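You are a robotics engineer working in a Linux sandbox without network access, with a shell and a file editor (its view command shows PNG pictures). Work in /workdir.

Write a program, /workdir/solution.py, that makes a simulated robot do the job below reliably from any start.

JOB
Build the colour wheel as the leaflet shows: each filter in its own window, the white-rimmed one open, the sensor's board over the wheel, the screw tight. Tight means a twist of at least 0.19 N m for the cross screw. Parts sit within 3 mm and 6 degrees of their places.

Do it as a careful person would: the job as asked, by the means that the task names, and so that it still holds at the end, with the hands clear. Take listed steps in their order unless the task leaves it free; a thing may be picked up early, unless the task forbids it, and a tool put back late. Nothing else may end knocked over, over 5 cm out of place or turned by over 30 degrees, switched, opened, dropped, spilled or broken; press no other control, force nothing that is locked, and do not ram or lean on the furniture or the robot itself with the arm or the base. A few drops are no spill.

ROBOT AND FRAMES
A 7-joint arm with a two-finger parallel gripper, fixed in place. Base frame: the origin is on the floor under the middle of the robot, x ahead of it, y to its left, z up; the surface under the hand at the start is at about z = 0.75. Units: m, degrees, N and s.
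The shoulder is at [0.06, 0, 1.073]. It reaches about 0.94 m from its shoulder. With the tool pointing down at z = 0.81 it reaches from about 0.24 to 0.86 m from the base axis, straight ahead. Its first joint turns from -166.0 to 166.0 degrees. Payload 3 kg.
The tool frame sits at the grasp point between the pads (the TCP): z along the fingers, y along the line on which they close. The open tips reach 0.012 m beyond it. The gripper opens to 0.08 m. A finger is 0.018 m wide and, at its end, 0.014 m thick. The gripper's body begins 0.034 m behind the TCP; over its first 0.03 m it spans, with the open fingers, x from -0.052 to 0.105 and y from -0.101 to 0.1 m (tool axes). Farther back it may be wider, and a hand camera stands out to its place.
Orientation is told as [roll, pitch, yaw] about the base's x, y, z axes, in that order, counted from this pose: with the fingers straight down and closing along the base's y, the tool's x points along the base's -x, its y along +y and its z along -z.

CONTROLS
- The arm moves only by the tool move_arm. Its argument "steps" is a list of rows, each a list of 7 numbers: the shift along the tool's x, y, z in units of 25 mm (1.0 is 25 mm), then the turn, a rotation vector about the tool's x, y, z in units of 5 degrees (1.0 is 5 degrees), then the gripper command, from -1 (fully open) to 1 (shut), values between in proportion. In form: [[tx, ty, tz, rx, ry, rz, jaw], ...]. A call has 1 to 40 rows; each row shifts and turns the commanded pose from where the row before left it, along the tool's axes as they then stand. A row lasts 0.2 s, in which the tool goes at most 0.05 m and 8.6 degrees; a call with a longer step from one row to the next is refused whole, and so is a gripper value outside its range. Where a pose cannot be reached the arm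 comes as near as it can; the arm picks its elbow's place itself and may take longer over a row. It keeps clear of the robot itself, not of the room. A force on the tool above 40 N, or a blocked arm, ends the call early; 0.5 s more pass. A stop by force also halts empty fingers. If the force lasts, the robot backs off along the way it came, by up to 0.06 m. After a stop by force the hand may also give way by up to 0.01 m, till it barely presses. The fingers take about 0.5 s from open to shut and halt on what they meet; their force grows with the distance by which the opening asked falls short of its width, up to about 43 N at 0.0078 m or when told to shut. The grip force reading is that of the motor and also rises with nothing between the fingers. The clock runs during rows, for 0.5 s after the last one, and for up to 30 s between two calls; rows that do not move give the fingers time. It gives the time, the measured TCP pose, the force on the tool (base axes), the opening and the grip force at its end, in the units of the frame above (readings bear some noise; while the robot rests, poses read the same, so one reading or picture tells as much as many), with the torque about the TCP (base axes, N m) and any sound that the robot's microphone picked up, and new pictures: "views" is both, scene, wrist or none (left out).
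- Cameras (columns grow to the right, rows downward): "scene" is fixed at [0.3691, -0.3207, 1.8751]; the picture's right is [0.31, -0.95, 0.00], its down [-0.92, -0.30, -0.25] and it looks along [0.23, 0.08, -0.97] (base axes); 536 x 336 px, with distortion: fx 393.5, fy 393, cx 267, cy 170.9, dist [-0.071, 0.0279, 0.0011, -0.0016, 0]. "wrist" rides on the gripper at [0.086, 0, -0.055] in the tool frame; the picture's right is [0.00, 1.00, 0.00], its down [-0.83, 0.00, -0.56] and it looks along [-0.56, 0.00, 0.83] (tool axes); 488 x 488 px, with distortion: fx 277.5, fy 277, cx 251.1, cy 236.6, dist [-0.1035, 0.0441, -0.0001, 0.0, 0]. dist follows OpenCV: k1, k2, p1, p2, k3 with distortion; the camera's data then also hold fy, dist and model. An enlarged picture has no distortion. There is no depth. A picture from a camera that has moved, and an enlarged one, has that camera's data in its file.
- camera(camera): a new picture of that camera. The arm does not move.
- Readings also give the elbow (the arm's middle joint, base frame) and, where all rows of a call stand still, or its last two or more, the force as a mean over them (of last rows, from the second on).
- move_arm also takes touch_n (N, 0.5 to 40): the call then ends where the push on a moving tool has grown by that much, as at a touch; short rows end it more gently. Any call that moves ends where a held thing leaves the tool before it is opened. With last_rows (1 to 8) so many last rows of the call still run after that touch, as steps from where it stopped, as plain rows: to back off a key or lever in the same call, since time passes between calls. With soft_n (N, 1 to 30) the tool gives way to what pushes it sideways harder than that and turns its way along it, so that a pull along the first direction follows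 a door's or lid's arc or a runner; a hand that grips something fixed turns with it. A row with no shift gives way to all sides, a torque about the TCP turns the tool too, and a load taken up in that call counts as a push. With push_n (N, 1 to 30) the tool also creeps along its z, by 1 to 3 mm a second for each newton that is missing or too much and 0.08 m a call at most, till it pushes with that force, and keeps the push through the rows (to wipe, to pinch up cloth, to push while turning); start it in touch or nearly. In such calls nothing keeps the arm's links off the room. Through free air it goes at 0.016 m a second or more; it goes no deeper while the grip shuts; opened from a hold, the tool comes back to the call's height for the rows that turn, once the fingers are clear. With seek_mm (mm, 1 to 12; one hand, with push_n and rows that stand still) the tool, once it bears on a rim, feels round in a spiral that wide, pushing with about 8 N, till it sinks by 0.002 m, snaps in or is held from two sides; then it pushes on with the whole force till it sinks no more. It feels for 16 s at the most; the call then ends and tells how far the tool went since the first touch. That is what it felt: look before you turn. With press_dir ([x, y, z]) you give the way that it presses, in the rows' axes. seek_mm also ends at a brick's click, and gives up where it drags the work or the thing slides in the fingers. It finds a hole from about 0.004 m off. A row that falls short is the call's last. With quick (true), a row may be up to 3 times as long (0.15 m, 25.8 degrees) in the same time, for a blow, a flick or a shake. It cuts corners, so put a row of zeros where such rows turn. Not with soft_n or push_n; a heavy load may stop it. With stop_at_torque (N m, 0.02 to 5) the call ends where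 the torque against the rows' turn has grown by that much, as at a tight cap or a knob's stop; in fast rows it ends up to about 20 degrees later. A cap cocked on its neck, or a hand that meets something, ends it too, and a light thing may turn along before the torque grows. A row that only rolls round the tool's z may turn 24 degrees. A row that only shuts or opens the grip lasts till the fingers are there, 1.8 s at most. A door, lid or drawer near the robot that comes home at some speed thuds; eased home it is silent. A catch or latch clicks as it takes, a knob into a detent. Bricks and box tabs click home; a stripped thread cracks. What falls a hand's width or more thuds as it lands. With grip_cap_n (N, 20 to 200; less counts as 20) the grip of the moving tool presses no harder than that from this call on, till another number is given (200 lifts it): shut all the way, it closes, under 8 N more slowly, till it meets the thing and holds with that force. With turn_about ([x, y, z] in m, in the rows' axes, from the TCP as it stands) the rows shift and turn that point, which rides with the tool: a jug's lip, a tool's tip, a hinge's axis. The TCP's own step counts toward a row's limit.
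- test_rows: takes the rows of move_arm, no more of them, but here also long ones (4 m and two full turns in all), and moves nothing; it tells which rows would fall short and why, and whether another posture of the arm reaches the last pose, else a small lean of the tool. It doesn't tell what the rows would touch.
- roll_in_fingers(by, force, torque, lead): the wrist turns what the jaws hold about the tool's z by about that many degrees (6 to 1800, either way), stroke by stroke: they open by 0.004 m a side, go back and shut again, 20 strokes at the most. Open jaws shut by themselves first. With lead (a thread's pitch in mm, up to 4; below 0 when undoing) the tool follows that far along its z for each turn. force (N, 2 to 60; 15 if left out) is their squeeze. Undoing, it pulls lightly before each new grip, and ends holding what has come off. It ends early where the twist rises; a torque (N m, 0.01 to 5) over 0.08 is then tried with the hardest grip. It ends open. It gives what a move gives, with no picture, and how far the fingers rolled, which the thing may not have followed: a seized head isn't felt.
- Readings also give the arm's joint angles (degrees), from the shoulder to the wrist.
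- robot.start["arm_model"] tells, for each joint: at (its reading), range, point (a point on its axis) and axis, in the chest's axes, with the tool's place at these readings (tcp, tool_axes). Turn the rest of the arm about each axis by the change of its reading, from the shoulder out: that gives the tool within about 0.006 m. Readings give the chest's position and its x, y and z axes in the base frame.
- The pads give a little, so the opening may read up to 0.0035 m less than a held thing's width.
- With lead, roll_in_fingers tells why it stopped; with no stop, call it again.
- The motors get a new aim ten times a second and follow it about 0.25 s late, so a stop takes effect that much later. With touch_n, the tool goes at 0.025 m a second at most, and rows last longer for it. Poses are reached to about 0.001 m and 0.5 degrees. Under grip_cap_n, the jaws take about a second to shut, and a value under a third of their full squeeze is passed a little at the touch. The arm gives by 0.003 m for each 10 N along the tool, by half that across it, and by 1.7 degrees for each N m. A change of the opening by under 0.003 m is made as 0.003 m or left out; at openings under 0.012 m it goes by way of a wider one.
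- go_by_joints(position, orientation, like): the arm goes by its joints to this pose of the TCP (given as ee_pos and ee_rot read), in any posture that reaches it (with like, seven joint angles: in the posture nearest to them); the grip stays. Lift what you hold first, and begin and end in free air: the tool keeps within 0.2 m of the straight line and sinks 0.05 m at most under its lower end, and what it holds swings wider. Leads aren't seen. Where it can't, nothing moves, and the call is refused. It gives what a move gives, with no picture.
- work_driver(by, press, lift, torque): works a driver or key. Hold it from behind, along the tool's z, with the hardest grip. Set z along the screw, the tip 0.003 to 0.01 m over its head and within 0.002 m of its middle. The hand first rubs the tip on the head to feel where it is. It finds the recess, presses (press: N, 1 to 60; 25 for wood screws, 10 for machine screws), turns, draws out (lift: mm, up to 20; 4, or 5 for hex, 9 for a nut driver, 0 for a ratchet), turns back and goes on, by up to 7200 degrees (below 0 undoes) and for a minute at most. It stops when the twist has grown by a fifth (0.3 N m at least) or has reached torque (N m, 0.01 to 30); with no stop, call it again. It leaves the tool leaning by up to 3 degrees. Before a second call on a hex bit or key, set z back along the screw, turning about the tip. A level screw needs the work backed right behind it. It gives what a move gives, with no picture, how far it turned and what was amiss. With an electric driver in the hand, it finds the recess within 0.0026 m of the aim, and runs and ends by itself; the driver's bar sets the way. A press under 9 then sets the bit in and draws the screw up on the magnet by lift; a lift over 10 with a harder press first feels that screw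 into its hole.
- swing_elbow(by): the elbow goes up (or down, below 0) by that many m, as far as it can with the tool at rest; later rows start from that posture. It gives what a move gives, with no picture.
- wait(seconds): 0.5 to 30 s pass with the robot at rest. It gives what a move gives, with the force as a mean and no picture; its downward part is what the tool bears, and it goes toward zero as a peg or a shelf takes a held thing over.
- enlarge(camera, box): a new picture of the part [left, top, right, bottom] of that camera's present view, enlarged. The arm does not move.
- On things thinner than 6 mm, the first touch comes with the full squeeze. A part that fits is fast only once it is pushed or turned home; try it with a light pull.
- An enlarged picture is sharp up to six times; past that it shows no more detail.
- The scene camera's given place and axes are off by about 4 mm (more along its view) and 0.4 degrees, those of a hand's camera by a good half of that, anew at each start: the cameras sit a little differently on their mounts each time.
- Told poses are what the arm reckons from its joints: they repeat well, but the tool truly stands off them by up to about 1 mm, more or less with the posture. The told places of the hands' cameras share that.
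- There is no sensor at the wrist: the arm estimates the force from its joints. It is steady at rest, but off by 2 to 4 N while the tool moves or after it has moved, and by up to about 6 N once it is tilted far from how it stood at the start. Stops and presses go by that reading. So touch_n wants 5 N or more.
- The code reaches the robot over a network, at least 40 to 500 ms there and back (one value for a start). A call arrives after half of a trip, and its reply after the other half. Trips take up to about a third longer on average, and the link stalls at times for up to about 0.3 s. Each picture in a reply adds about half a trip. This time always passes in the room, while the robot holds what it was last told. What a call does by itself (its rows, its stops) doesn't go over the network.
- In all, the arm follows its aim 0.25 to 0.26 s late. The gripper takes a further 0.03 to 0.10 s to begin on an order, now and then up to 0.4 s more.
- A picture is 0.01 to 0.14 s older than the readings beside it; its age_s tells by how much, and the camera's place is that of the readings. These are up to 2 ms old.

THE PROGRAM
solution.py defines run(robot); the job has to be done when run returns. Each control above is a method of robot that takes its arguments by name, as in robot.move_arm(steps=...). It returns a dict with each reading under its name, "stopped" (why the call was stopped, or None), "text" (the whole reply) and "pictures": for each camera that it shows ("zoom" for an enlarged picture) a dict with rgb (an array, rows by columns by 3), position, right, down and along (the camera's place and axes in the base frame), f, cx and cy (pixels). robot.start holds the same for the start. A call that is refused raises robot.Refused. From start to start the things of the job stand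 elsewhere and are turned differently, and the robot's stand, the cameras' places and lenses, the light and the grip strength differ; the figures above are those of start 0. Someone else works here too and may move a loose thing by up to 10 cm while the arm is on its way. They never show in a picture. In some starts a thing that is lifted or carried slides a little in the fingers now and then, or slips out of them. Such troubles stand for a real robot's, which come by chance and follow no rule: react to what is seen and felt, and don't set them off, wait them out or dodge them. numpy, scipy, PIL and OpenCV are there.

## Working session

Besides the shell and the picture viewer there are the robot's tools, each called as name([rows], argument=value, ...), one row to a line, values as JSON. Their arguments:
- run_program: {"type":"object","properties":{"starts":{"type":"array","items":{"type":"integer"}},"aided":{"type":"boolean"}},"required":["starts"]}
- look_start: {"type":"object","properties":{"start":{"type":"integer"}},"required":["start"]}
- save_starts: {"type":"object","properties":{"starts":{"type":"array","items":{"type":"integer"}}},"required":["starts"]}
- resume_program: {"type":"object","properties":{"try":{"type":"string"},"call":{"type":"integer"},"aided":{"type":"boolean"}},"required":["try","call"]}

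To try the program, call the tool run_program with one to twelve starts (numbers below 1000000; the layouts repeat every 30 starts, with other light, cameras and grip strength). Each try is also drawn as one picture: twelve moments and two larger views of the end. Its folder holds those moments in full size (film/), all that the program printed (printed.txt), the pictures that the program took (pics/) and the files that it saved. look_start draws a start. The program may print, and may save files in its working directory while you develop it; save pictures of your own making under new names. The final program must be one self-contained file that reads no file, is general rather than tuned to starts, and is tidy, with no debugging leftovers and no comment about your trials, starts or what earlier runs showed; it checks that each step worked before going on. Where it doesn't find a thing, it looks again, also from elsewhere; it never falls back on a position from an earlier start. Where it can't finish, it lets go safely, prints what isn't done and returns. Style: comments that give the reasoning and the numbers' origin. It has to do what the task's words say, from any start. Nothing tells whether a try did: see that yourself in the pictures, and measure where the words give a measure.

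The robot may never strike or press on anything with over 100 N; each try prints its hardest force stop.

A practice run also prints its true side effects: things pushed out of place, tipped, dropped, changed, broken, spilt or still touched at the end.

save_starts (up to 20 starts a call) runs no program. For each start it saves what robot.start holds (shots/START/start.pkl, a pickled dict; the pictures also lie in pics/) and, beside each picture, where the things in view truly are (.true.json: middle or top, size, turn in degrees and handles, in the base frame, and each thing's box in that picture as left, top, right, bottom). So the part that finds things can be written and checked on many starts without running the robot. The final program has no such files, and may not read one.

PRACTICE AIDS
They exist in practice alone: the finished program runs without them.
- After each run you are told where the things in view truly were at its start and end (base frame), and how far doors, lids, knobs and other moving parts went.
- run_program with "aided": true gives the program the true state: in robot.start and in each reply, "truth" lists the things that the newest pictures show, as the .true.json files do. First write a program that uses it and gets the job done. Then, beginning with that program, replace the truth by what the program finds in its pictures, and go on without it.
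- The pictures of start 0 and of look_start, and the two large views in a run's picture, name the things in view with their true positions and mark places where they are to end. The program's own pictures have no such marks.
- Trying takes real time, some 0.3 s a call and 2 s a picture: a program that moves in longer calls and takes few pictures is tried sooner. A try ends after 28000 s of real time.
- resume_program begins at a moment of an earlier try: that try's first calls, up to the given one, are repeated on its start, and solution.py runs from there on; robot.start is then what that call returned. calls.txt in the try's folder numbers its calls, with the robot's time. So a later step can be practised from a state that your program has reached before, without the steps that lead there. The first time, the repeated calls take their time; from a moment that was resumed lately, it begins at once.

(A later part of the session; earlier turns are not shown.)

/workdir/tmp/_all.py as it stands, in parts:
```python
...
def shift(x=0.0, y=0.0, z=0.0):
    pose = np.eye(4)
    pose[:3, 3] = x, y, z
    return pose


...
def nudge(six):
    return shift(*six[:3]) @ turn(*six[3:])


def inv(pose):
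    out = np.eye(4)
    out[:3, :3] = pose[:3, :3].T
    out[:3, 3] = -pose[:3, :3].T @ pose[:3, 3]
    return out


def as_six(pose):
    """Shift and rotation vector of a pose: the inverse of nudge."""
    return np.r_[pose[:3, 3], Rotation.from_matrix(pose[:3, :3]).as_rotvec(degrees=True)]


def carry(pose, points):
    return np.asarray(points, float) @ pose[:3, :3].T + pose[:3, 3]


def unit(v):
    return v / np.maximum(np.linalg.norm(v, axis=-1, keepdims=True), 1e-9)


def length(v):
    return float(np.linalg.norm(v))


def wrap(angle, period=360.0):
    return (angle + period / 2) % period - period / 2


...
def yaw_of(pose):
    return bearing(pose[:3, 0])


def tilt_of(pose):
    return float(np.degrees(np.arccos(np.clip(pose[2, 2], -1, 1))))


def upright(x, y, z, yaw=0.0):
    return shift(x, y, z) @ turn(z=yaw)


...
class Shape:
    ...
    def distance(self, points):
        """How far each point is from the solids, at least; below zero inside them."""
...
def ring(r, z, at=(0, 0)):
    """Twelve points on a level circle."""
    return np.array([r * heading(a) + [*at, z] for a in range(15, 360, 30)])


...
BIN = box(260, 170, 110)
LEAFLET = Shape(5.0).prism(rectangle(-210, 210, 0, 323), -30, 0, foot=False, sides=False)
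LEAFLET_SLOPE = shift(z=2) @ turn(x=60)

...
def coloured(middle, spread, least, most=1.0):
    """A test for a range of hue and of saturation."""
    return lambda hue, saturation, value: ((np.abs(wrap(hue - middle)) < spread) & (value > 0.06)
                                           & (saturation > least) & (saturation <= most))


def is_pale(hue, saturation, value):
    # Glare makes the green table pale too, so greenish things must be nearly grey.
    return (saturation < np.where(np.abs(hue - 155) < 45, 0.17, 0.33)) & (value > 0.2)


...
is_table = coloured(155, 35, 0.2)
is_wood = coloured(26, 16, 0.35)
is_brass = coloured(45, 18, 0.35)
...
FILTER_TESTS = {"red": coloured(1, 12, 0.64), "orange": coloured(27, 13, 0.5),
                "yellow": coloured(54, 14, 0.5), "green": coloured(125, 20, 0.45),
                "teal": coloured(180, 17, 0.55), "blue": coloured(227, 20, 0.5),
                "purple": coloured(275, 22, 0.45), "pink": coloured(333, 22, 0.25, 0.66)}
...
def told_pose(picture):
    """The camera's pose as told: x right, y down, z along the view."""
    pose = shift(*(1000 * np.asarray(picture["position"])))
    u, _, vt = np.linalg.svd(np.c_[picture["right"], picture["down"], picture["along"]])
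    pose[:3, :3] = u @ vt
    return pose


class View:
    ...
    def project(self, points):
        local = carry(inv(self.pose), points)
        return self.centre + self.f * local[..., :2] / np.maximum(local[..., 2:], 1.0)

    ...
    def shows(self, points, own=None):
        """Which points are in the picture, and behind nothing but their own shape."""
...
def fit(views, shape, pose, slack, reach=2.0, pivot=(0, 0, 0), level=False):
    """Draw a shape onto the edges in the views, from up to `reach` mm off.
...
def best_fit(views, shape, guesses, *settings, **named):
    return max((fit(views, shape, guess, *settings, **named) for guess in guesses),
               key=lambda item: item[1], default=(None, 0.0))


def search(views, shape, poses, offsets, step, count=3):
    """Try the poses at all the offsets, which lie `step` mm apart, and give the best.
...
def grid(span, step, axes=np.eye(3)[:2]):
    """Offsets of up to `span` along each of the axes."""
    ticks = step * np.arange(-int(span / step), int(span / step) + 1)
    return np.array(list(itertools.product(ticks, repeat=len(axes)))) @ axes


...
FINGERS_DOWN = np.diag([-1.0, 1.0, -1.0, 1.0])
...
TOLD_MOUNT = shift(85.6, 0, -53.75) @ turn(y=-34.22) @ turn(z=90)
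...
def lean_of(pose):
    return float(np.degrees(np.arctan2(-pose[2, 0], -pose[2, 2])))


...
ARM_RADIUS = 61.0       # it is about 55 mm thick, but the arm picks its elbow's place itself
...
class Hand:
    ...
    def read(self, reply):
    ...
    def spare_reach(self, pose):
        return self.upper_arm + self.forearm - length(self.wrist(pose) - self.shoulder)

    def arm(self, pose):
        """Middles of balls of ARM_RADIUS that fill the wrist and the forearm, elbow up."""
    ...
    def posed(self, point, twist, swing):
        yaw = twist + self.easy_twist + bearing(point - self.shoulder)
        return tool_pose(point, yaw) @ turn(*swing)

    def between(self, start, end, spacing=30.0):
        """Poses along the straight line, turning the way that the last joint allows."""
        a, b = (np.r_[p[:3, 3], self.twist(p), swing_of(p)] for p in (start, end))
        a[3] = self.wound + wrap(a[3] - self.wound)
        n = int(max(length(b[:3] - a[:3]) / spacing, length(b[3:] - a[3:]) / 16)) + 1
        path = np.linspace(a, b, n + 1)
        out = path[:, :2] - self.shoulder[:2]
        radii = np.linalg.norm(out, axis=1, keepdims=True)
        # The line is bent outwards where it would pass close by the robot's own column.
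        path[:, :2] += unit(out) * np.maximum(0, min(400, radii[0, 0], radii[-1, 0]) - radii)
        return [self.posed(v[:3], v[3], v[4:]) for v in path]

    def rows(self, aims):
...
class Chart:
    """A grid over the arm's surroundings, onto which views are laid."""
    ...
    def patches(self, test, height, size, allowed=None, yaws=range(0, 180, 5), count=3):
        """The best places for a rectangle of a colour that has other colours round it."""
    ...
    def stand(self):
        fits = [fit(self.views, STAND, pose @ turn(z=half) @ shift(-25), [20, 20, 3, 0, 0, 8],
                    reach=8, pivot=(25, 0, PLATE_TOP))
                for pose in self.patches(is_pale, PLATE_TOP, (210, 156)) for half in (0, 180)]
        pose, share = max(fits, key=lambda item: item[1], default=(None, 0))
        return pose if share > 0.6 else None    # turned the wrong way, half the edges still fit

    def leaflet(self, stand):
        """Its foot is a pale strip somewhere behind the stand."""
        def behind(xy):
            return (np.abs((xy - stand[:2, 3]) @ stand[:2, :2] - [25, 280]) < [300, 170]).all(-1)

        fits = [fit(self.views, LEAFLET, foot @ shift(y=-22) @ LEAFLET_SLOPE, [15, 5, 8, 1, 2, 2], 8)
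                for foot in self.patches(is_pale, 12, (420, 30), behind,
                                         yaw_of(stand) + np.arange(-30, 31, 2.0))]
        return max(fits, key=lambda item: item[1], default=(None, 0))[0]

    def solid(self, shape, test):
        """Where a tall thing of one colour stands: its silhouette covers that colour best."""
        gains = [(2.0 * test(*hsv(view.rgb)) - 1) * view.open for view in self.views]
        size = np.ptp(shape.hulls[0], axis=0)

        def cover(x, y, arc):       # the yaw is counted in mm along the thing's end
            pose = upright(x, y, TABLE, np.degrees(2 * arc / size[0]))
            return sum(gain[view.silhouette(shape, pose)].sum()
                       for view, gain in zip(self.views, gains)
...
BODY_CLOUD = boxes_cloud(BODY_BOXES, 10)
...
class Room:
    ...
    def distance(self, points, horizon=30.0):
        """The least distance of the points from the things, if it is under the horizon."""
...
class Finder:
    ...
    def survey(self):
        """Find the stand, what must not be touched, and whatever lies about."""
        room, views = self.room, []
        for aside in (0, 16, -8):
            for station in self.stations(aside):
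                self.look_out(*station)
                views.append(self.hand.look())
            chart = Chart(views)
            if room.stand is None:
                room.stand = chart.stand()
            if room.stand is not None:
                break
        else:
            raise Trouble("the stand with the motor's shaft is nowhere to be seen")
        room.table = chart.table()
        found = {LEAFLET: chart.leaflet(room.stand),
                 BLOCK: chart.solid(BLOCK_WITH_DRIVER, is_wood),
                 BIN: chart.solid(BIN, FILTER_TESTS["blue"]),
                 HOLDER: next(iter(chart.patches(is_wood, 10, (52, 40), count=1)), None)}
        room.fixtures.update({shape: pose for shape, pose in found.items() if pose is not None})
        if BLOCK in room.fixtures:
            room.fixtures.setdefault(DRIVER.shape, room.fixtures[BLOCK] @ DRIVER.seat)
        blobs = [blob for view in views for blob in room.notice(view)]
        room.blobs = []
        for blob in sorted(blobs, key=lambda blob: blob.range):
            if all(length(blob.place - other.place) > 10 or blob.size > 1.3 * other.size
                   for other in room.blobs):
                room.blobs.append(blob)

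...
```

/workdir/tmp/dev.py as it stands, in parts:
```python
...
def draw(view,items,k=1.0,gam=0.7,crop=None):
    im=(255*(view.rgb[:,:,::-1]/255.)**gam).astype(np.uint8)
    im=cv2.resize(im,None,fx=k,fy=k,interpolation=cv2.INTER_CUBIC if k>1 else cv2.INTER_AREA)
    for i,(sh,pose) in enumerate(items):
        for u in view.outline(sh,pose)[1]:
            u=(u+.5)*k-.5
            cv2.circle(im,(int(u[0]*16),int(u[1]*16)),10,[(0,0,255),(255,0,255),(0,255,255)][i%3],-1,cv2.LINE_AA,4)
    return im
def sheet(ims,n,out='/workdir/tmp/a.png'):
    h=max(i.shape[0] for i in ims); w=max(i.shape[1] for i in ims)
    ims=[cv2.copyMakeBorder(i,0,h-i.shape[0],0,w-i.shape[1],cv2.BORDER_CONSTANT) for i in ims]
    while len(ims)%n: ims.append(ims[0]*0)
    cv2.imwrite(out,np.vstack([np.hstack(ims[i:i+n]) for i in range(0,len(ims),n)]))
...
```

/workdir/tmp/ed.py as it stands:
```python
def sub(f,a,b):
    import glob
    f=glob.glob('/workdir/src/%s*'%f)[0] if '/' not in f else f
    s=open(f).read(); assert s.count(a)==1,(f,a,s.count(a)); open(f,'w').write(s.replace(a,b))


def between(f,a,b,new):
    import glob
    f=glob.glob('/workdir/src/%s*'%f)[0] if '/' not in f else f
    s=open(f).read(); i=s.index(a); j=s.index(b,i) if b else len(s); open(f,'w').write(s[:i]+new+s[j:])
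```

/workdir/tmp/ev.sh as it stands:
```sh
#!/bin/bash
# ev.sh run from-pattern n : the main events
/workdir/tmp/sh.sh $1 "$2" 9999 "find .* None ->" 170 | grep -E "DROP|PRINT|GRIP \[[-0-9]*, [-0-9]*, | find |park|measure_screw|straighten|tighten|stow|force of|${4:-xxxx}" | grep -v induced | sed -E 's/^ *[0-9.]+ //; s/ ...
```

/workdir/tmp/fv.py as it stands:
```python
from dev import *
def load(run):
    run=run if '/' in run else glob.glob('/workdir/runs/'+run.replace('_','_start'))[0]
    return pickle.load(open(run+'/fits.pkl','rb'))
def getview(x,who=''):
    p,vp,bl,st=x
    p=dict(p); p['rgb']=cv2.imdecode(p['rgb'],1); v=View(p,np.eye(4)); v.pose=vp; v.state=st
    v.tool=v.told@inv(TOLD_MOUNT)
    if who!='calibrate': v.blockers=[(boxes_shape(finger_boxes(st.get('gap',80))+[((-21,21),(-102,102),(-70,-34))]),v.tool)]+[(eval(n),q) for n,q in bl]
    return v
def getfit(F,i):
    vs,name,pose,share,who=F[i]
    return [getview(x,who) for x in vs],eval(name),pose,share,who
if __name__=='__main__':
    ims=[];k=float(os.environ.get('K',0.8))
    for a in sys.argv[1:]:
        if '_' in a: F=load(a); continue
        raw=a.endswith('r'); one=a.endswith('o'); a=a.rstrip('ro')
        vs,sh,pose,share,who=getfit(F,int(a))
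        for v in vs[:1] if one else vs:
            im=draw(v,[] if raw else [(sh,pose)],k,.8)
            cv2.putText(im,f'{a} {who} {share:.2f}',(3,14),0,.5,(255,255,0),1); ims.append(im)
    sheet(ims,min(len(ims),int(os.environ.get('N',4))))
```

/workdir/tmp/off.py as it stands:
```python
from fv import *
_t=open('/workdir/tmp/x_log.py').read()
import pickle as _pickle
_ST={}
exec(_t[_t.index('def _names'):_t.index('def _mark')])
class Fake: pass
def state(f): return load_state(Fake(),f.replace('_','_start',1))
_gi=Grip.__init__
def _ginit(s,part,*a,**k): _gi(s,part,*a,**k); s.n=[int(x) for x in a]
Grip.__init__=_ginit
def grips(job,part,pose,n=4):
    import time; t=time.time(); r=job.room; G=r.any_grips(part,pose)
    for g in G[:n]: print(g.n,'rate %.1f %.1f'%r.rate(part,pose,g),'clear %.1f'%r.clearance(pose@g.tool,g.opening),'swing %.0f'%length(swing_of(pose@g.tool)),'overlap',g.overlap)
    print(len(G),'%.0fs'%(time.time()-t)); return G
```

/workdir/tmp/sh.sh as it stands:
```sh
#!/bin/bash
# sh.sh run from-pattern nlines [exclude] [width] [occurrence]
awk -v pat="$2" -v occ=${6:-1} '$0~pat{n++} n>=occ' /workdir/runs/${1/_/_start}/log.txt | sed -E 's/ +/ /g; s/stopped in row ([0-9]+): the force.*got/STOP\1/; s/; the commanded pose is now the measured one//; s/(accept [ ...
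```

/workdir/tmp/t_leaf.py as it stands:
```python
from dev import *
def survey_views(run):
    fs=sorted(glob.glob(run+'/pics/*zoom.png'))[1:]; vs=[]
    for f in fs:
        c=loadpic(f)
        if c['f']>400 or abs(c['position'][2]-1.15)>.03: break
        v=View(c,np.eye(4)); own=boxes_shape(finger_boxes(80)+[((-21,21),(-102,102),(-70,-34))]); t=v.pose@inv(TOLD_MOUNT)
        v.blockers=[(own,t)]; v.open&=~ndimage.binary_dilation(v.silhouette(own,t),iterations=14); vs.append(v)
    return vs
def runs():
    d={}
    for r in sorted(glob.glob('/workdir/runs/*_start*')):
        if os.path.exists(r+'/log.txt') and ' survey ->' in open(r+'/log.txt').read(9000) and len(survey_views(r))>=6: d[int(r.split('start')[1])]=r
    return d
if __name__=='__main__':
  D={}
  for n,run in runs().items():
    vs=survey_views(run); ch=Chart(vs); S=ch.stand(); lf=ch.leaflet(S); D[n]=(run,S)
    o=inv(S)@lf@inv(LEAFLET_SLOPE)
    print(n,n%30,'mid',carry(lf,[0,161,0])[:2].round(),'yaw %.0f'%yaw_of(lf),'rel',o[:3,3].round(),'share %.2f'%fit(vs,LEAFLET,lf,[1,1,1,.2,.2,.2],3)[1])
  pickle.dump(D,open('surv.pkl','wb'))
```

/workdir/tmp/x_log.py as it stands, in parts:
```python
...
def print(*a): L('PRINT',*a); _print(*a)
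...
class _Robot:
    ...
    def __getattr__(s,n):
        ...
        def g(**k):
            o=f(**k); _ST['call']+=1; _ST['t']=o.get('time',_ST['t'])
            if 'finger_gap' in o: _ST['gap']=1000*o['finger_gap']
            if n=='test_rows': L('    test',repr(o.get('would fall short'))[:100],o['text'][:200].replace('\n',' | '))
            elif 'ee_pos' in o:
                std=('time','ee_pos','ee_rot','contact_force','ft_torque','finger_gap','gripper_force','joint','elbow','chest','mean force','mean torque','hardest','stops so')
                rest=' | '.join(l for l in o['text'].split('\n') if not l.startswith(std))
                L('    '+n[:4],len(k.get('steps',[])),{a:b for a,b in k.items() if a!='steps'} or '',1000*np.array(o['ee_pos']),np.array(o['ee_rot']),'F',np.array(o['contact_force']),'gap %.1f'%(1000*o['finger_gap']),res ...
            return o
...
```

View /workdir/tmp/a.png

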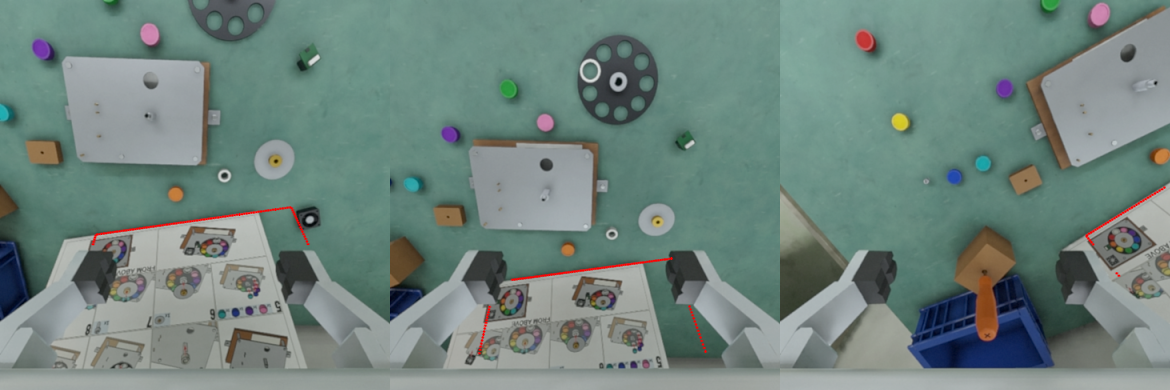

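```bash
cd /workdir/tmp && cat > /tmp/e.py <<'EOF'
import sys; sys.path.insert(0,'/workdir/tmp')
from ed import *
between('60','        fits = [fit(self.views, LEAFLET, foot','    def solid','''        slack, guesses = [15, 5, 8, 1, 2, 2], []
        yaws = yaw_of(stand) + np.arange(-30, 31, 2.0)
        for foot in self.patches(is_pale, 12, (420, 30), behind, yaws):
            pose, _ = fit(self.views, LEAFLET, foot @ shift(y=-22) @ LEAFLET_SLOPE, slack, 8)
            # Its print misleads about where the strip ends, so the side edges are sought as well.
            guesses += search(self.views, LEAFLET, [pose], grid(150, 5, pose[None, :3, 0]), 5)
        return best_fit(self.views, LEAFLET, guesses, slack, 8)[0]

''')
EOF
python3 /tmp/e.py; cat > t_leaf2.py <<'EOF'
from t_leaf import *
import time
D=pickle.load(open('surv.pkl','rb')); rng=np.random.default_rng(int(sys.argv[1])); ref={}
for n,(run,S) in sorted(D.items(),key=lambda kv:kv[0]%30):
    vs=survey_views(run); out=[]
    for k in range(3):
        c=nudge(rng.normal(0,1,6)*[1.5,1.5,1.5,.3,.3,.3])
        for v in vs: v.pose=v.told@c
        t=time.time(); lf=Chart(vs).leaflet(S); m=np.r_[carry(inv(S)@lf,[0,161,0]),wrap(yaw_of(lf)-yaw_of(S))]
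        ref.setdefault(n%30,[]).append(m)
for k,v in ref.items(): print(k,len(v),np.abs(np.array(v)-np.median(v,0)).max(0).round(),end='; ')
print(time.time()-t)
EOF
python3 t_leaf2.py 0 & python3 t_leaf2.py 1 > o1.txt; wait; cat o1.txt
```

```text
0 6 [64.  4.  4.  1.]; 1 3 [7. 7. 3. 0.]; 2 3 [ 2.  4. 10.  1.]; 3 9 [5. 5. 4. 1.]; 5 9 [6. 9. 6. 1.]; 7 6 [4. 2. 5. 1.]; 9 6 [8. 4. 9. 2.]; 12 6 [10.  8.  4.  1.]; 14 3 [ 4.  2. 12.  1.]; 21 6 [3. 4. 3. 1.]; 22 9 [5. 4. 7. 1.]; 26 6 [10.  4.  8.  1.]; 29 6 [5. 3. 5. 1.]; 1.5657291412353516
0 6 [6. 4. 4. 1.]; 1 3 [3. 5. 2. 0.]; 2 3 [3. 1. 4. 0.]; 3 9 [8. 5. 3. 1.]; 5 9 [145. 108.   8.  21.]; 7 6 [5. 6. 7. 0.]; 9 6 [3. 2. 4. 1.]; 12 6 [3. 4. 7. 0.]; 14 3 [5. 4. 5. 1.]; 21 6 [11.  8.  5.  1.]; 22 9 [ 8.  6. 10.  1.]; 26 6 [6. 4. 5. 2.]; 29 6 [7. 3. 5. 1.]; 1.6408743858337402
```

```bash
cd /workdir/tmp && python3 - <<'EOF'
import json,glob
for n in (21,5):
  for f in glob.glob(f'/workdir/shots/{n}/pics/*scene.true.json'):
    d=json.load(open(f)); d=d if isinstance(d,list) else d.get('things',d)
    print([str(x)[:260] for x in d if 'leaflet' in str(x)[:60]])
EOF
cat > /tmp/t2.py <<'EOF'
import sys; sys.path.insert(0,'/workdir/tmp')
from t_leaf import *
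D=pickle.load(open('surv.pkl','rb')); R=[]
for n,(run,S) in list(D.items())[-14:]:
    vs=survey_views(run); lf=Chart(vs).leaflet(S)
    for k in range(2): lf,s=fit(vs,LEAFLET,lf,[15,25,25,6,.1,2],3)
    R.append([lf[2,3]-S[2,3],tilt_of(lf),s])
print(np.array(R).T)
EOF
python3 /tmp/t2.py
```

```text
[]
[]
[[ 4.67  1.18 -2.8   3.57  4.56  2.39  3.57  2.8   4.27  5.3   3.52 -0.93  4.96  0.25]
 [60.41 60.98 60.57 60.95 59.71 57.57 60.19 61.62 59.84 60.01 61.22 60.18 59.62 61.28]
 [ 0.94  1.    0.9   0.98  0.99  0.99  0.99  0.88  0.99  1.    0.9   0.84  0.96  0.93]]
```

```bash
cd /workdir/tmp && cat > /tmp/e.py <<'EOF'
import sys; sys.path.insert(0,'/workdir/tmp')
from ed import *
sub('30','LEAFLET_SLOPE = shift(z=2)','LEAFLET_SLOPE = shift(z=3.5)')
between('60','    def leaflet(self','    def solid','''    def leaflet(self, stand):
        """Its foot is a strip of paper somewhere behind the stand."""
        def behind(xy):
            return (np.abs((xy - stand[:2, 3]) @ stand[:2, :2] - [25, 280]) < [300, 170]).all(-1)

        def is_paper(*colour):
            return is_pale(*colour) | ~(is_table(*colour) | is_bin(*colour))

        def on_table(guesses):
            return best_fit(self.views, LEAFLET, guesses, [15, 15, 1, 0, 0, 3], 8, level=True)[0]

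        for foot in self.patches(is_paper, 12, (420, 30), behind,
                                 yaw_of(stand) + np.arange(-30, 31, 2.0), count=1):
            pose = on_table([foot @ shift(y=y) @ LEAFLET_SLOPE for y in (-30, -22, -14)])
            return on_table(search(self.views, LEAFLET, [pose], grid(40, 4, pose[None, :3, 0]), 4))
        return None

''')
sub('30','''is_wood = coloured''','''is_bin = coloured(227, 20, 0.5)
is_wood = coloured''')
sub('80','chart.solid(BIN, FILTER_TESTS["blue"])','chart.solid(BIN, is_bin)')
EOF
python3 /tmp/e.py; python3 t_leaf2.py 0 & python3 t_leaf2.py 1 > o1.txt; wait; cat o1.txt
```

```text
0 6 [4. 4. 2. 0.]; 1 3 [7. 6. 2. 0.]; 2 3 [ 4. 10.  0.  1.]; 3 9 [6. 6. 4. 1.]; 5 9 [7. 5. 6. 1.]; 7 6 [ 4.  2. 10.  0.]; 9 6 [12.  8.  5.  1.]; 12 6 [12.  6.  5.  0.]; 14 3 [5. 6. 7. 0.]; 21 6 [4. 3. 2. 1.]; 22 9 [6. 6. 7. 1.]; 26 6 [10.  3.  4.  1.]; 29 6 [4. 4. 4. 1.]; 1.1314988136291504
0 6 [5. 6. 4. 1.]; 1 3 [8. 7. 6. 1.]; 2 3 [3. 4. 3. 1.]; 3 9 [7. 7. 5. 1.]; 5 9 [4. 3. 7. 1.]; 7 6 [4. 3. 6. 0.]; 9 6 [5. 3. 4. 1.]; 12 6 [4. 3. 6. 0.]; 14 3 [5. 2. 2. 0.]; 21 6 [8. 4. 3. 0.]; 22 9 [14.  6. 11.  1.]; 26 6 [9. 4. 5. 1.]; 29 6 [7. 2. 3. 1.]; 0.997401237487793
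```

```bash
cd /workdir/tmp && python3 - <<'EOF'
import sys; sys.path.insert(0,'/workdir/tmp')
from ed import *
sub('60','[15, 15, 1, 0, 0, 3]','[15, 15, 0, 0, 0, 3]')
from t_leaf import *
D=pickle.load(open('surv.pkl','rb')); ims=[]
for n in (12,82,86,81):
    run,S=D[n]; vs=survey_views(run); lf=Chart(vs).leaflet(S)
    for sx in (-1,1):
        c=carry(lf,[210*sx,15,0]); v=min((v for v in vs if v.shows(c+ring(25,0)).all()),key=lambda v:length(v.eye-c))
        k=2.5; x,y=(v.project(c)*k).astype(int); ims.append(draw(v,[(LEAFLET,lf)],k)[max(0,y-70):y+70,max(0,x-70):x+70])
sheet(ims,8)
EOF
```

```text
(no output)
```

View /workdir/tmp/a.png

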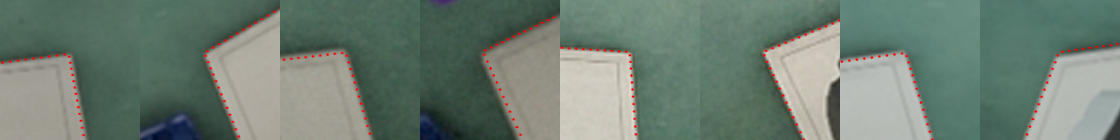

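```bash
cd /workdir && cat > /tmp/e.py <<'EOF'
import sys; sys.path.insert(0,'/workdir/tmp')
from ed import *
sub('50','''        # The line is bent outwards where it would pass close by the robot's own column.
        path[:, :2] += unit(out) * np.maximum(0, min(400, radii[0, 0], radii[-1, 0]) - radii)
        return [self.posed(v[:3], v[3], v[4:]) for v in path]
''','''        # The line is bent outwards where it would pass close by the robot's own column,
        # and inwards where the tool's lean on the way would overstretch the arm.
        path[:, :2] += unit(out) * np.maximum(0, min(400, radii[0, 0], radii[-1, 0]) - radii)
        spare = np.array([[self.spare_reach(self.posed(v[:3], v[3], v[4:]))] for v in path])
        path[:, :2] -= unit(out) * np.maximum(0, min(25, spare[0, 0], spare[-1, 0]) - spare)
        return [self.posed(v[:3], v[3], v[4:]) for v in path]
''')
EOF
python3 /tmp/e.py; grep -B3 "PRINT retaining" runs/040_start63/log.txt | sed -E 's/ +/ /g' | cut -c1-330; echo; grep -B2 "PRINT screwdriver" runs/040_start81/log.txt | sed -E 's/ +/ /g' | cut -c1-330;  tmp/ev.sh 040_81 ">>> tighten" 30 "lower" | cut -c1-100 | tr '\n' '|'
```

```text
 493.5 c310 test None every row is in reach
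 493.5 c310 choose_grip [832.35 386.82 750.00 0.00 0.00 0.00] ,,, -> GRIP [190, -26, 0, 2, 0, 0] twist 118.39 spare 6.64 clear 3.08
 507.6 c311 move 38 (712.1 324.6 1036.4) (-0.1 17.0 57.9) F (-0.5 0.9 0.8) gap 34.0 out of reach, approached as far as the arm can: row 8 (row 8: the arm is stretched; short by 0.006 m and 2.0 degrees) J 28 62 4 24 -12 109 -30
 507.6 c311 PRINT retaining disc: the hand did not get where it was to go

1373.1 c618 move 5 {'touch_n': 12} (932.4 282.5 995.3) (0.0 -38.9 20.1) F (1.3 -1.9 0.0) gap 27.3 J 18 72 -0 28 3 41 -4
1374.1 c619 move 3 {'touch_n': 12} (932.4 282.6 995.5) (0.0 -38.9 20.1) F (1.2 -2.0 0.0) gap 27.3 out of reach, approached as far as the arm can: row 1 (row 1: the arm is stretched; short by 0.004 m and 0.0 degrees) J 18 72 -0 28 3 41 -4
1374.1 c619 PRINT screwdriver: the hand met something in its way
--
1480.4 c674 move 6 {'touch_n': 12} (933.6 282.7 995.4) (-0.3 -39.4 20.2) F (1.3 -1.5 -0.7) gap 27.3 J 16 73 6 27 -5 40 -2
1481.5 c675 move 3 {'touch_n': 12} (933.6 282.7 995.4) (-0.4 -39.4 20.2) F (1.3 -1.4 -0.6) gap 27.3 out of reach, approached as far as the arm can: row 1 (row 1: the arm is stretched; short by 0.004 m and 0.0 degrees) J 16 73 6 27 -5 40 -2
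1481.5 c675 PRINT screwdriver: the hand met something in its way
c392 >>> tighten|c399 GRIP [60, 44, 0, 0, 0, 0] twist -22.5 spare 9.9 clear 26.0|c414 >>> stow_driver |c424 lower -> 5.4|c473 >>> stow_driver |c483 lower -> 6.4|c532 tighten -> None|c532 >>> stow_driver |c540 lower -> 6.2|c562 >>> stow_driver |c568 lower -> 59.8|c573 lower -> 59.9|c577 lower -> 59.7|c582 lower -> 69.8|c585 lower -> 59.1|c589 lower -> 59.6|c592 lower -> 69.8|c596 lower -> 69.8|c603 lower -> 59.8|c608 lower -> 69.8|c611 lower -> 59.9|c616 lower -> 69.7|c619 PRINT screwdriver: the hand met something in its way|c621 >>> stow_driver |c629 lower -> 59.9|c634 lower -> 60.0|c638 lower -> 60.1|c642 lower -> 60.0|c646 lower -> 59.9|c650 lower -> 60.1|
```

```bash
cd /workdir && tmp/sh.sh 040_81 ">>> tighten" 9999 "xxx" 150 | grep -E "find_socket BLOCK|find_socket HOLDER|measure_held ->|GRIP|measure_below" | sed -E 's/^ *[0-9.]+ //; s/(\.[0-9])[0-9]/\1/g' | cut -c1-100 | head -24;  tmp/sh.sh 040_81 "c562 >>>" 9999 | grep -B1 "lower" | grep move | awk '{print $2,$7,$8,$9,$14,$15,$16}' | sed -n '1,4p;13,14p;23,40p' | tr '\n' '|'; tmp/sh.sh 040_81 "c582 " 2 x 260 | head -1
```

```text
c398 fit#127 find_socket BLOCK 0.9 [927.7 281.5 750.2 0.0 0.0 -19.8]
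c399 choose_grip ,,, -> GRIP [60, 44, 0, 0, 0, 0] twist -22.5 spare 9.9 clear 26.0
c405 fit#129 find_socket HOLDER 0.9 [744.8 307.0 750.9 0.0 0.0 135.1]
c414 measure_held -> None [-116.3 0.4 -121.0 -23.3 40.6 -56.7] gap 27.3
c418 measure_held -> None [-114.3 0.6 -124.0 -22.5 39.5 -56.9] gap 27.3
c433 fit#134 find_socket HOLDER 0.9 [744.3 305.4 750.7 0.0 0.0 134.7]
c434 choose_grip ,,, -> GRIP [60, 0] twist 0.6 spare 81.5 clear 26.0
c443 measure_held -> None [0.1 0.0 -166.9 0.0 0.0 -60.1] gap 27.8
c446 measure_held -> None [0.5 0.0 -166.0 0.2 -0.3 -60.1] gap 27.6
c448 fit#139 measure_below DISC.shape 0.8 [547.0 406.1 821.6 0.4 -0.1 -14.8]
c454 measure_held -> None [-0.5 0.7 -166.2 0.0 0.5 -60.1] gap 27.3
c456 fit#141 measure_below DISC.shape 0.9 [546.8 406.0 821.7 0.4 -0.1 -14.8]
c462 measure_held -> None [1.5 1.2 -165.5 0.9 -0.6 -60.0] gap 29.4
c464 fit#143 measure_below DISC.shape 0.8 [547.0 406.1 821.4 0.4 -0.1 -14.8]
c470 measure_held -> None [-0.0 0.7 -165.3 0.5 -0.3 -60.0] gap 30.2
c472 fit#145 measure_below DISC.shape 0.8 [546.7 406.3 821.6 0.4 -0.1 -14.8]
c477 measure_held -> None [1.1 0.7 -164.9 0.9 -1.0 -60.0] gap 30.2
c479 fit#147 measure_below HOLDER 1.0 [743.8 305.5 750.7 0.0 0.0 134.5]
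c492 fit#148 find_socket HOLDER 0.8 [742.4 302.4 750.6 0.0 0.0 134.7]
c493 choose_grip ,,, -> GRIP [60, 0] twist 1.6 spare 112.7 clear 26.0
c520 measure_held -> None [1.3 0.0 -165.5 0.4 -0.6 -60.0] gap 27.3
c523 measure_held -> None [1.1 0.0 -165.7 0.3 -0.5 -60.0] gap 27.3
c525 fit#153 measure_below DISC.shape 0.8 [546.9 406.2 821.5 0.4 -0.1 -14.8]
c536 measure_held -> None [2.3 0.8 -165.5 0.9 -0.9 -60.0] gap 28.6
c568 (928.0 280.1 978.4) (1.7 -0.8 2.5)|c573 (926.2 281.0 978.5) (1.9 -1.1 1.7)|c577 (930.6 282.1 978.3) (1.9 -0.9 1.7)|c582 (923.4 279.8 988.4) (2.5 -0.6 2.1)|c629 (927.5 280.6 978.3) (1.5 -0.7 1.4)|c634 (926.5 280.1 978.4) (1.9 -0.7 0.0)|c669 (928.1 284.3 978.3) (2.1 -2.0 1.2)|c672 (921.2 278.4 988.2) (1.6 -1.9 1.7)|c684 (927.7 280.3 924.3) (1.2 -0.8 1.3)|1304.6 c582 move 40 {'touch_n': 8} (923.4 279.8 988.4) (-0.1 -38.8 20.4) F (2.5 -0.6 2.1) gap 27.6 STOP8 J 15 63 5 46 -4 32 -2
```

```bash
cd /workdir && cat > /tmp/t.py <<'EOF'
import sys; sys.path.insert(0,'/workdir/tmp')
from off import *
job=state('040_81/state_621.pkl'); r=job.room; h=job.hand
lf=r.fixtures[LEAFLET]=upright(708,555,750,-34.5)@LEAFLET_SLOPE
for z in (978,950,924):
    t=shift(928,280,z); t[:3,:3]=Rotation.from_euler('xyz',[0,-39,20.3],degrees=True).as_matrix(); t=t@FINGERS_DOWN
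    print(z,[(n,round(s.distance(carry(inv(r.fixtures[s])@t,BODY_CLOUD)).min()),round(s.distance(carry(inv(r.fixtures[s]),h.arm(t))).min()-ARM_RADIUS)) for n,s in (('leaf',LEAFLET),('bin',BIN))], as_six(t@job.held))
EOF
python3 /tmp/t.py; for c in 568 669 684; do grep -m1 " c$c " runs/040_start81/log.txt | sed -E 's/ +/ /g; s/; the comm.*one//' | cut -c1-330; done;  tmp/sh.sh 040_81 "c562 >>>" 9999 | grep "measure_held ->" | cut -c1-100
```

```text
978 [('leaf', 173, 275), ('bin', 131, 183)] [929.84 280.49 808.74   0.01  -0.12 -39.78]
950 [('leaf', 159, 261), ('bin', 105, 155)] [929.84 280.49 780.74   0.01  -0.12 -39.78]
924 [('leaf', 146, 248), ('bin', 93, 139)] [929.84 280.49 754.74   0.01  -0.12 -39.78]
1277.6 c568 move 40 {'touch_n': 8} (928.0 280.1 978.4) (0.2 -39.1 19.6) F (1.7 -0.8 2.5) gap 28.3 stopped in row 13: the force on the tool changed by as much as was asked; the commanded pose now lies on the row's line, as far along as the tool got J 16 66 5 42 -4 33 -1
1470.5 c669 move 40 {'touch_n': 8} (928.1 284.3 978.3) (-0.9 -39.7 20.7) F (2.1 -2.0 1.2) gap 27.3 stopped in row 13: the force on the tool changed by as much as was asked; the commanded pose now lies on the row's line, as far along as the tool got J 18 67 1 41 0 32 -3
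1501.2 c684 move 40 {'touch_n': 8} (927.7 280.3 924.3) (0.0 -39.8 20.3) F (1.2 -0.8 1.3) gap 27.3 stopped in row 40: the force on the tool changed by as much as was asked; the commanded pose now lies on the row's line, as far along as the tool got J 13 71 11 42 -12 28 1
1270.4 c566 measure_held -> None [-105.04 -0.17 -132.73 -20.42 35.18 -57.64] gap 28.60
1378.8 c625 measure_held -> None [-106.78 0.88 -131.15 -20.35 35.84 -57.71] gap 27.30
1488.2 c682 measure_held -> None [-107.48 0.77 -130.43 -20.66 36.19 -57.62] gap 27.30
```

```bash
cd /workdir && cat > tmp/t_stow.py <<'EOF'
from dev import *
import re
for run in sorted(sum([glob.glob('/workdir/runs/%s*'%a) for a in sys.argv[1:]],[])):
    if not os.path.exists(run+'/log.txt'): continue
    on=False; out=[]; held=None
    for l in open(run+'/log.txt'):
        if '>>>' in l:
            on='stow' in l
            if on: out.append('|'); first=None
        if 'measure_held ->' in l: held=inv(FINGERS_DOWN)@nudge([float(x) for x in re.search(r'\[(.*)\]',l)[1].split()])
        if on and ' steer ' in l and first is None: first=carry(nudge([float(x) for x in re.search(r'\[(.*?)\]',l)[1].split()]),held[:3,3]); out.append('L%d'%lean_of(inv(held)))
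        if ' move ' in l:
            a,b=re.findall(r'\(([-\d. ]+)\)',l)[:2]; t=shift(*map(float,a.split())); t[:3,:3]=Rotation.from_euler('xyz',list(map(float,b.split())),degrees=True).as_matrix(); t=t@FINGERS_DOWN
        if on and ' steer ' in l:
            m=re.findall(r'\[(.*?)\]',l); g=nudge([float(x) for x in m[0].split()])@nudge([float(x) for x in m[1].split()]); d=(carry(g,held[:3,3])-first)[:2]
        if on and ' lower ' in l: out.append('(%.1f,%.1f)%.0f'%(*d,float(l.split()[-1])-7) if length(d)>1 else '%.0f'%(float(l.split()[-1])-7))
    if out: print(run[14:],' '.join(out))
EOF
cd tmp; python3 t_stow.py 02[5-9] 03 04
```

```text
Traceback (most recent call last):
  File "/workdir/tmp/t_stow.py", line 11, in <module>
    if on and ' steer ' in l and first is None: first=carry(nudge([float(x) for x in re.search(r'\[(.*?)\]',l)[1].split()]),held[:3,3]); out.append('L%d'%lean_of(inv(held)))
                                                                                                                            ~~~~^^^^^^
TypeError: 'NoneType' object is not subscriptable
```

```bash
cd /workdir/tmp; python3 t_stow.py 029 03[0-5] 04 2>&1 | tail -20 | cut -c1-520
```

```text
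029_start12 | L6 -1 |
029_start9 | L9 -1 | L0 -2 | L8 -2
032_start22 | | L-59 7 (-1.2,-2.0)7 (1.3,2.6)7 (-2.2,-4.2)7 (2.3,4.8)7 (2.3,-1.2)7 (-2.2,1.6)7 (0.8,-3.6)7 (-2.9,-0.5)7 (2.8,0.9)7 (-0.7,3.1)7 (-4.3,-6.7)7 (4.1,6.5)7 (-0.3,-5.8)7 (-4.9,-3.1)7 (4.5,3.6)-1 | L0 -1 | L39 -1
035_start5 | L-46 6 (-1.1,-2.3)6 (0.6,1.6)6 (-1.8,-4.2)6 (2.1,4.6)6 (2.3,-0.5)6 (-2.8,1.0)6 (-3.3,-1.4)-2 | L0 -1 | L0 -1
040_start60 | L56 7 (-3.0,-0.3)7 (2.5,0.4)-1 | L1 -1 | L0 -1 | L47 -1
040_start62 | L0 -1
040_start63 | L0 -0
040_start65 | L1 -1
040_start81 | L43 -2 | L-1 -1 | L-1 -1 | L38 53 (-2.5,-0.5)53 (2.2,0.8)53 (-4.6,-1.5)63 (4.4,1.8)52 (1.1,-2.4)53 (-0.6,2.2)63 (-1.7,-3.7)63 (1.8,2.8)53 (-3.0,1.2)63 (3.3,-1.7)53 (-6.5,-2.5)63 | L39 53 (-2.6,-1.3)53 (2.7,1.3)53 (-4.6,-2.0)53 (1.0,-2.8)53 (-0.8,2.4)53 (4.4,1.8)63 (-1.5,-3.5)53 (-3.0,1.1)53 (3.0,-1.4)53 (1.8,3.3)53 (-7.4,-2.2)63 | L39 -1
040_start82 | L41 (0.2,1.1)-1 | L0 6 (-2.7,-0.2)6 (2.3,1.0)-2 | L39 -2
040_start86 | L46 6 (-0.4,-1.9)6 (0.8,2.4)-2 | L0 0 | L39 -0
040_start89 | L-1 -2
```

```bash
cd /workdir; for r in 82 63 65; do echo "== $r"; grep -hE "calibrate ->|align " runs/040_start$r/log.txt | sed -E 's/^ *[0-9.]+ //; s/.*None//' | tr '\n' ' '; echo; grep -hE "fit#.*review" runs/040_start$r/log.txt | sed -E 's/.*STAND//' | tr '\n' ' '; echo;  grep -hE "measure_screw" runs/040_start$r/log.txt | tr '\n' ' '; echo; grep -h "accept" runs/040_start$r/log.txt | tail -13 | grep -E "wheel|False|screw|disc" | sed -E 's/^ *[0-9.]+ c[0-9]+ accept//'; done
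```

```text
== 82
 [1.67 2.23 9.58 -0.00 -0.33 0.49]  [1.69 1.73 9.80 -0.34 -0.35 0.48]  [1.13 2.17 10.65 -0.34 -0.36 0.49] 
 0.63 [623.48 -249.09 751.21 -0.13 -0.66 -90.49]  0.69 [624.85 -249.67 750.30 -0.39 -0.05 -90.71]  0.68 [625.12 -249.95 750.63 0.00 -0.09 -90.72]  0.65 [625.05 -249.88 750.76 0.11 -0.10 -90.79]  0.64 [624.97 -249.91 750.13 -0.35 -0.27 -90.74] 
 801.5 c406 measure_screw -> 1.93 1192.1 c538 measure_screw -> 5.39 
 wheel disc [624.61 -248.90 807.12 -2.37 0.59 -90.04] -> True off [-0.61 -0.42 -0.01 -1.82 -0.75 0.69]
 green filter [667.99 -267.19 805.96 -0.50 6.12 19.80] -> False off [1.15 -3.57 1.91 -3.10 3.59 109.85]
 yellow filter [647.39 -292.09 807.24 2.08 2.16 19.86] -> False off [-0.13 -2.19 2.02 2.28 2.45 109.94]
 purple filter [615.76 -202.61 806.49 -6.97 1.36 30.10] -> False off [2.95 -0.20 1.99 -4.72 -6.04 119.93]
 blue filter [649.30 -207.60 806.16 -2.54 7.15 170.20] -> False off [1.98 -0.34 2.67 5.63 -0.02 -99.62]
 teal filter [670.04 -233.13 805.94 0.18 0.25 -110.37] -> False off [1.29 -1.56 2.62 1.62 1.72 -20.31]
 retaining disc [623.73 -249.27 822.78 -0.31 0.38 -21.05] -> True off [-0.12 -1.31 0.65 -0.23 0.36 69.68]
 cross screw [623.59 -249.42 818.65 -1.64 2.25 -90.89] -> True off [0.00 -1.44 -6.78 -2.42 0.77 -0.16]
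== 63
 [0.97 2.12 -2.92 0.00 0.01 -0.02]  [0.81 1.89 -2.83 -0.14 0.14 0.07]  [0.57 1.92 -2.83 -0.14 0.20 -0.02] 
 0.93 [675.12 300.97 750.65 0.03 -0.19 -90.05]  0.93 [675.20 301.10 750.74 -0.02 -0.18 -90.05]  0.94 [675.14 300.94 750.94 -0.14 -0.05 -90.05]  0.93 [675.24 300.83 751.00 0.03 -0.15 -90.02] 
 754.5 c407 measure_screw -> 2.77  992.2 c470 measure_screw -> 5.63 
 wheel disc [675.23 300.79 807.22 -0.36 -0.11 -88.55] -> True off [0.12 0.10 -0.77 -0.27 -0.23 1.48]
 retaining disc [675.27 300.87 822.60 -0.31 0.17 -20.13] -> True off [0.06 0.17 -0.40 -0.41 0.03 69.90]
 cross screw [674.08 301.63 819.01 -1.08 5.46 -89.92] -> False off [-0.70 -1.02 -7.29 -4.28 2.87 0.04]
== 65
 [0.59 0.14 1.43 -0.00 0.17 -0.25]  [0.60 0.31 1.36 0.10 0.16 -0.25]  [0.61 0.29 1.36 0.10 0.17 -0.27] 
 0.92 [675.48 -100.78 750.06 -0.00 -0.02 -90.03]  0.97 [675.47 -100.63 750.05 -0.05 -0.06 -90.03]  0.96 [675.27 -100.69 750.10 -0.10 0.01 -89.99]  0.96 [675.48 -100.54 750.02 0.01 -0.14 -90.03] 
 792.5 c449 measure_screw -> 2.26 1021.0 c510 measure_screw -> 6.08 
 wheel disc [675.42 -100.85 806.78 -0.31 0.19 -90.46] -> True off [0.39 0.04 -0.24 -0.42 0.01 -0.43]
 retaining disc [675.43 -100.48 821.82 -0.10 0.73 -20.13] -> True off [0.04 0.08 -0.20 -0.66 0.61 69.90]
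 cross screw [675.74 -99.41 818.76 4.69 3.13 -89.98] -> False off [-1.03 0.37 -6.55 0.89 5.06 -0.01]
```

```bash
cd /workdir; grep -h "fit#.* calibrate" runs/040_*/log.txt runs/03[0-5]_*/log.txt runs/029_*/log.txt | awk '{printf $6" "}'; cd tmp; K=1.2 python3 fv.py 040_82 0 040_63 0
```

```text
0.99 0.96 0.99 0.99 0.92 0.94 0.98 0.99 0.99 0.91 0.83 0.97 0.99 0.90 0.97 0.92 0.99 0.89 0.98 0.99 0.99 0.90 0.98 0.99 0.97 0.90 0.99 0.99 0.99 0.94 0.99 0.99 0.99 0.99 1.00 0.98 
```

View /workdir/tmp/a.png

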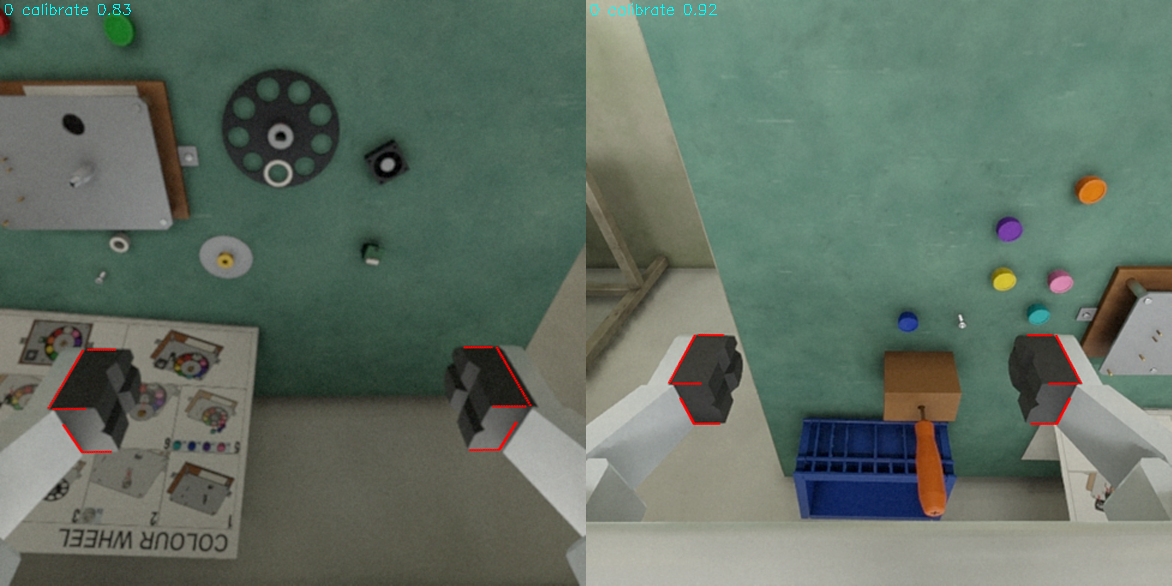

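```bash
cd /workdir && cat > /tmp/t.py <<'EOF'
import sys; sys.path.insert(0,'/workdir/tmp')
from off import *
for n in (60,62,63,65,81,82,86,89):
    f=sorted(glob.glob(f'/workdir/runs/040_start{n}/state_*'))[0]
    job=state(f[14:].replace('_start','_')); h=job.hand; s=h.robot.start; o=h.offset.copy(); h.offset=0*o; h.read(s)
    print(n,as_six(inv(TOLD_MOUNT)@inv(h.pose)@told_pose(h.lens)),'f %.0f'%h.lens['f'],h.lens['rgb'].shape,'gap %.1f'%h.gap,as_six(h.correction))
EOF
python3 /tmp/t.py; grep -h "calibrate ->" runs/0[23]*/log.txt | grep " c1 " | awk '{printf $8" "}'
```

```text
60 [-0.6   0.56  0.26 -0.02 -0.02 -0.  ] f 278 (488, 488, 3) gap 79.9 [-1.25 -2.06  1.52 -0.23  0.11 -0.16]
62 [0.35 0.72 0.55 0.14 0.08 0.04] f 278 (488, 488, 3) gap 80.0 [2.56 0.95 1.27 0.13 0.15 0.13]
63 [ 0.9  -0.39  0.04 -0.   -0.09 -0.01] f 278 (488, 488, 3) gap 79.9 [ 0.57  1.92 -2.83 -0.14  0.2  -0.02]
65 [-1.1   0.25 -0.01  0.03 -0.05  0.1 ] f 278 (488, 488, 3) gap 80.0 [ 0.61  0.29  1.36  0.1   0.17 -0.27]
81 [ 0.1  -1.22 -0.52  0.02 -0.02 -0.1 ] f 278 (488, 488, 3) gap 80.1 [ 2.22 -0.22 -0.5  -0.    0.15 -0.04]
82 [ 1.1  -0.38 -0.14  0.   -0.05  0.05] f 278 (488, 488, 3) gap 80.0 [ 1.13  2.17 10.65 -0.34 -0.36  0.49]
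86 [-0.05  0.53  0.48  0.01 -0.13  0.05] f 278 (488, 488, 3) gap 80.0 [-0.25  1.55  2.16  0.06  0.03 -0.06]
89 [ 0.75  0.34  0.41 -0.    0.06  0.05] f 278 (488, 488, 3) gap 80.1 [ 0.72  1.46 -1.06 -0.05  0.07  0.11]
-1.58 0.22 -0.10 -0.68 -1.87 -1.93 4.25 -5.96 3.09 0.22 0.32 1.40 2.75 -1.37 3.09 -1.37 -3.09 -0.28 -3.09 -0.28 -0.91 1.40 0.23 2.75 
```

```bash
cd /workdir; grep -h "fit#.* review" runs/032_start22/log.txt | tail -1; grep -h "fit#.* review" runs/040_start82/log.txt | tail -1; cat > /tmp/t.py <<'EOF'
import sys; sys.path.insert(0,'/workdir/tmp')
from fv import *
for run in ('040_82','040_63'):
  F=load(run); i=[i for i,f in enumerate(F) if f[4]=='review'][-1]
  vs,sh,pose,share,_=getfit(F,i)
  for v in vs:
    p,s=fit([v],sh,pose,[5,5,5,2,2,2],2,(25,0,45)); print('%.2f'%s,as_six(shift(-25,0,-45)@inv(pose)@p@shift(25,0,45)),as_six(v.tool@FINGERS_DOWN))
  if run=='040_82': sheet([draw(v,[(sh,pose)],.85) for v in vs],3)
EOF
python3 /tmp/t.py
```

```text
2774.0 c1048   fit#302 review STAND 0.94 [625.54 -250.08 750.34 -0.00 0.09 -89.94]
1399.1 c632   fit#235 review STAND 0.64 [624.97 -249.91 750.13 -0.35 -0.27 -90.74]
0.89 [-0.12  0.32  0.63  0.17  0.57  0.14] [ 624.27 -275.28  947.93    0.05   -0.19   49.2 ]
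0.92 [-0.28 -0.16 -0.36  0.45 -0.5  -0.07] [ 624.29 -275.68  948.3    -0.09   -0.02  -25.91]
0.94 [-0.25 -1.47  0.13 -0.65  0.18  0.08] [ 624.42 -274.85  948.71   -0.17   -0.1  -101.13]
0.94 [-0.1   0.09 -0.   -0.17  0.1  -0.01] [675.67 276.64 947.92   0.2    0.15  99.08]
0.96 [ 0.16 -0.03 -0.26 -0.04 -0.03 -0.  ] [675.6  275.81 947.27  -0.27  -0.21  24.07]
0.89 [-0.23  0.05  0.05  0.16 -0.13 -0.04] [675.75 276.19 948.29   0.03   0.11 -50.95]
```

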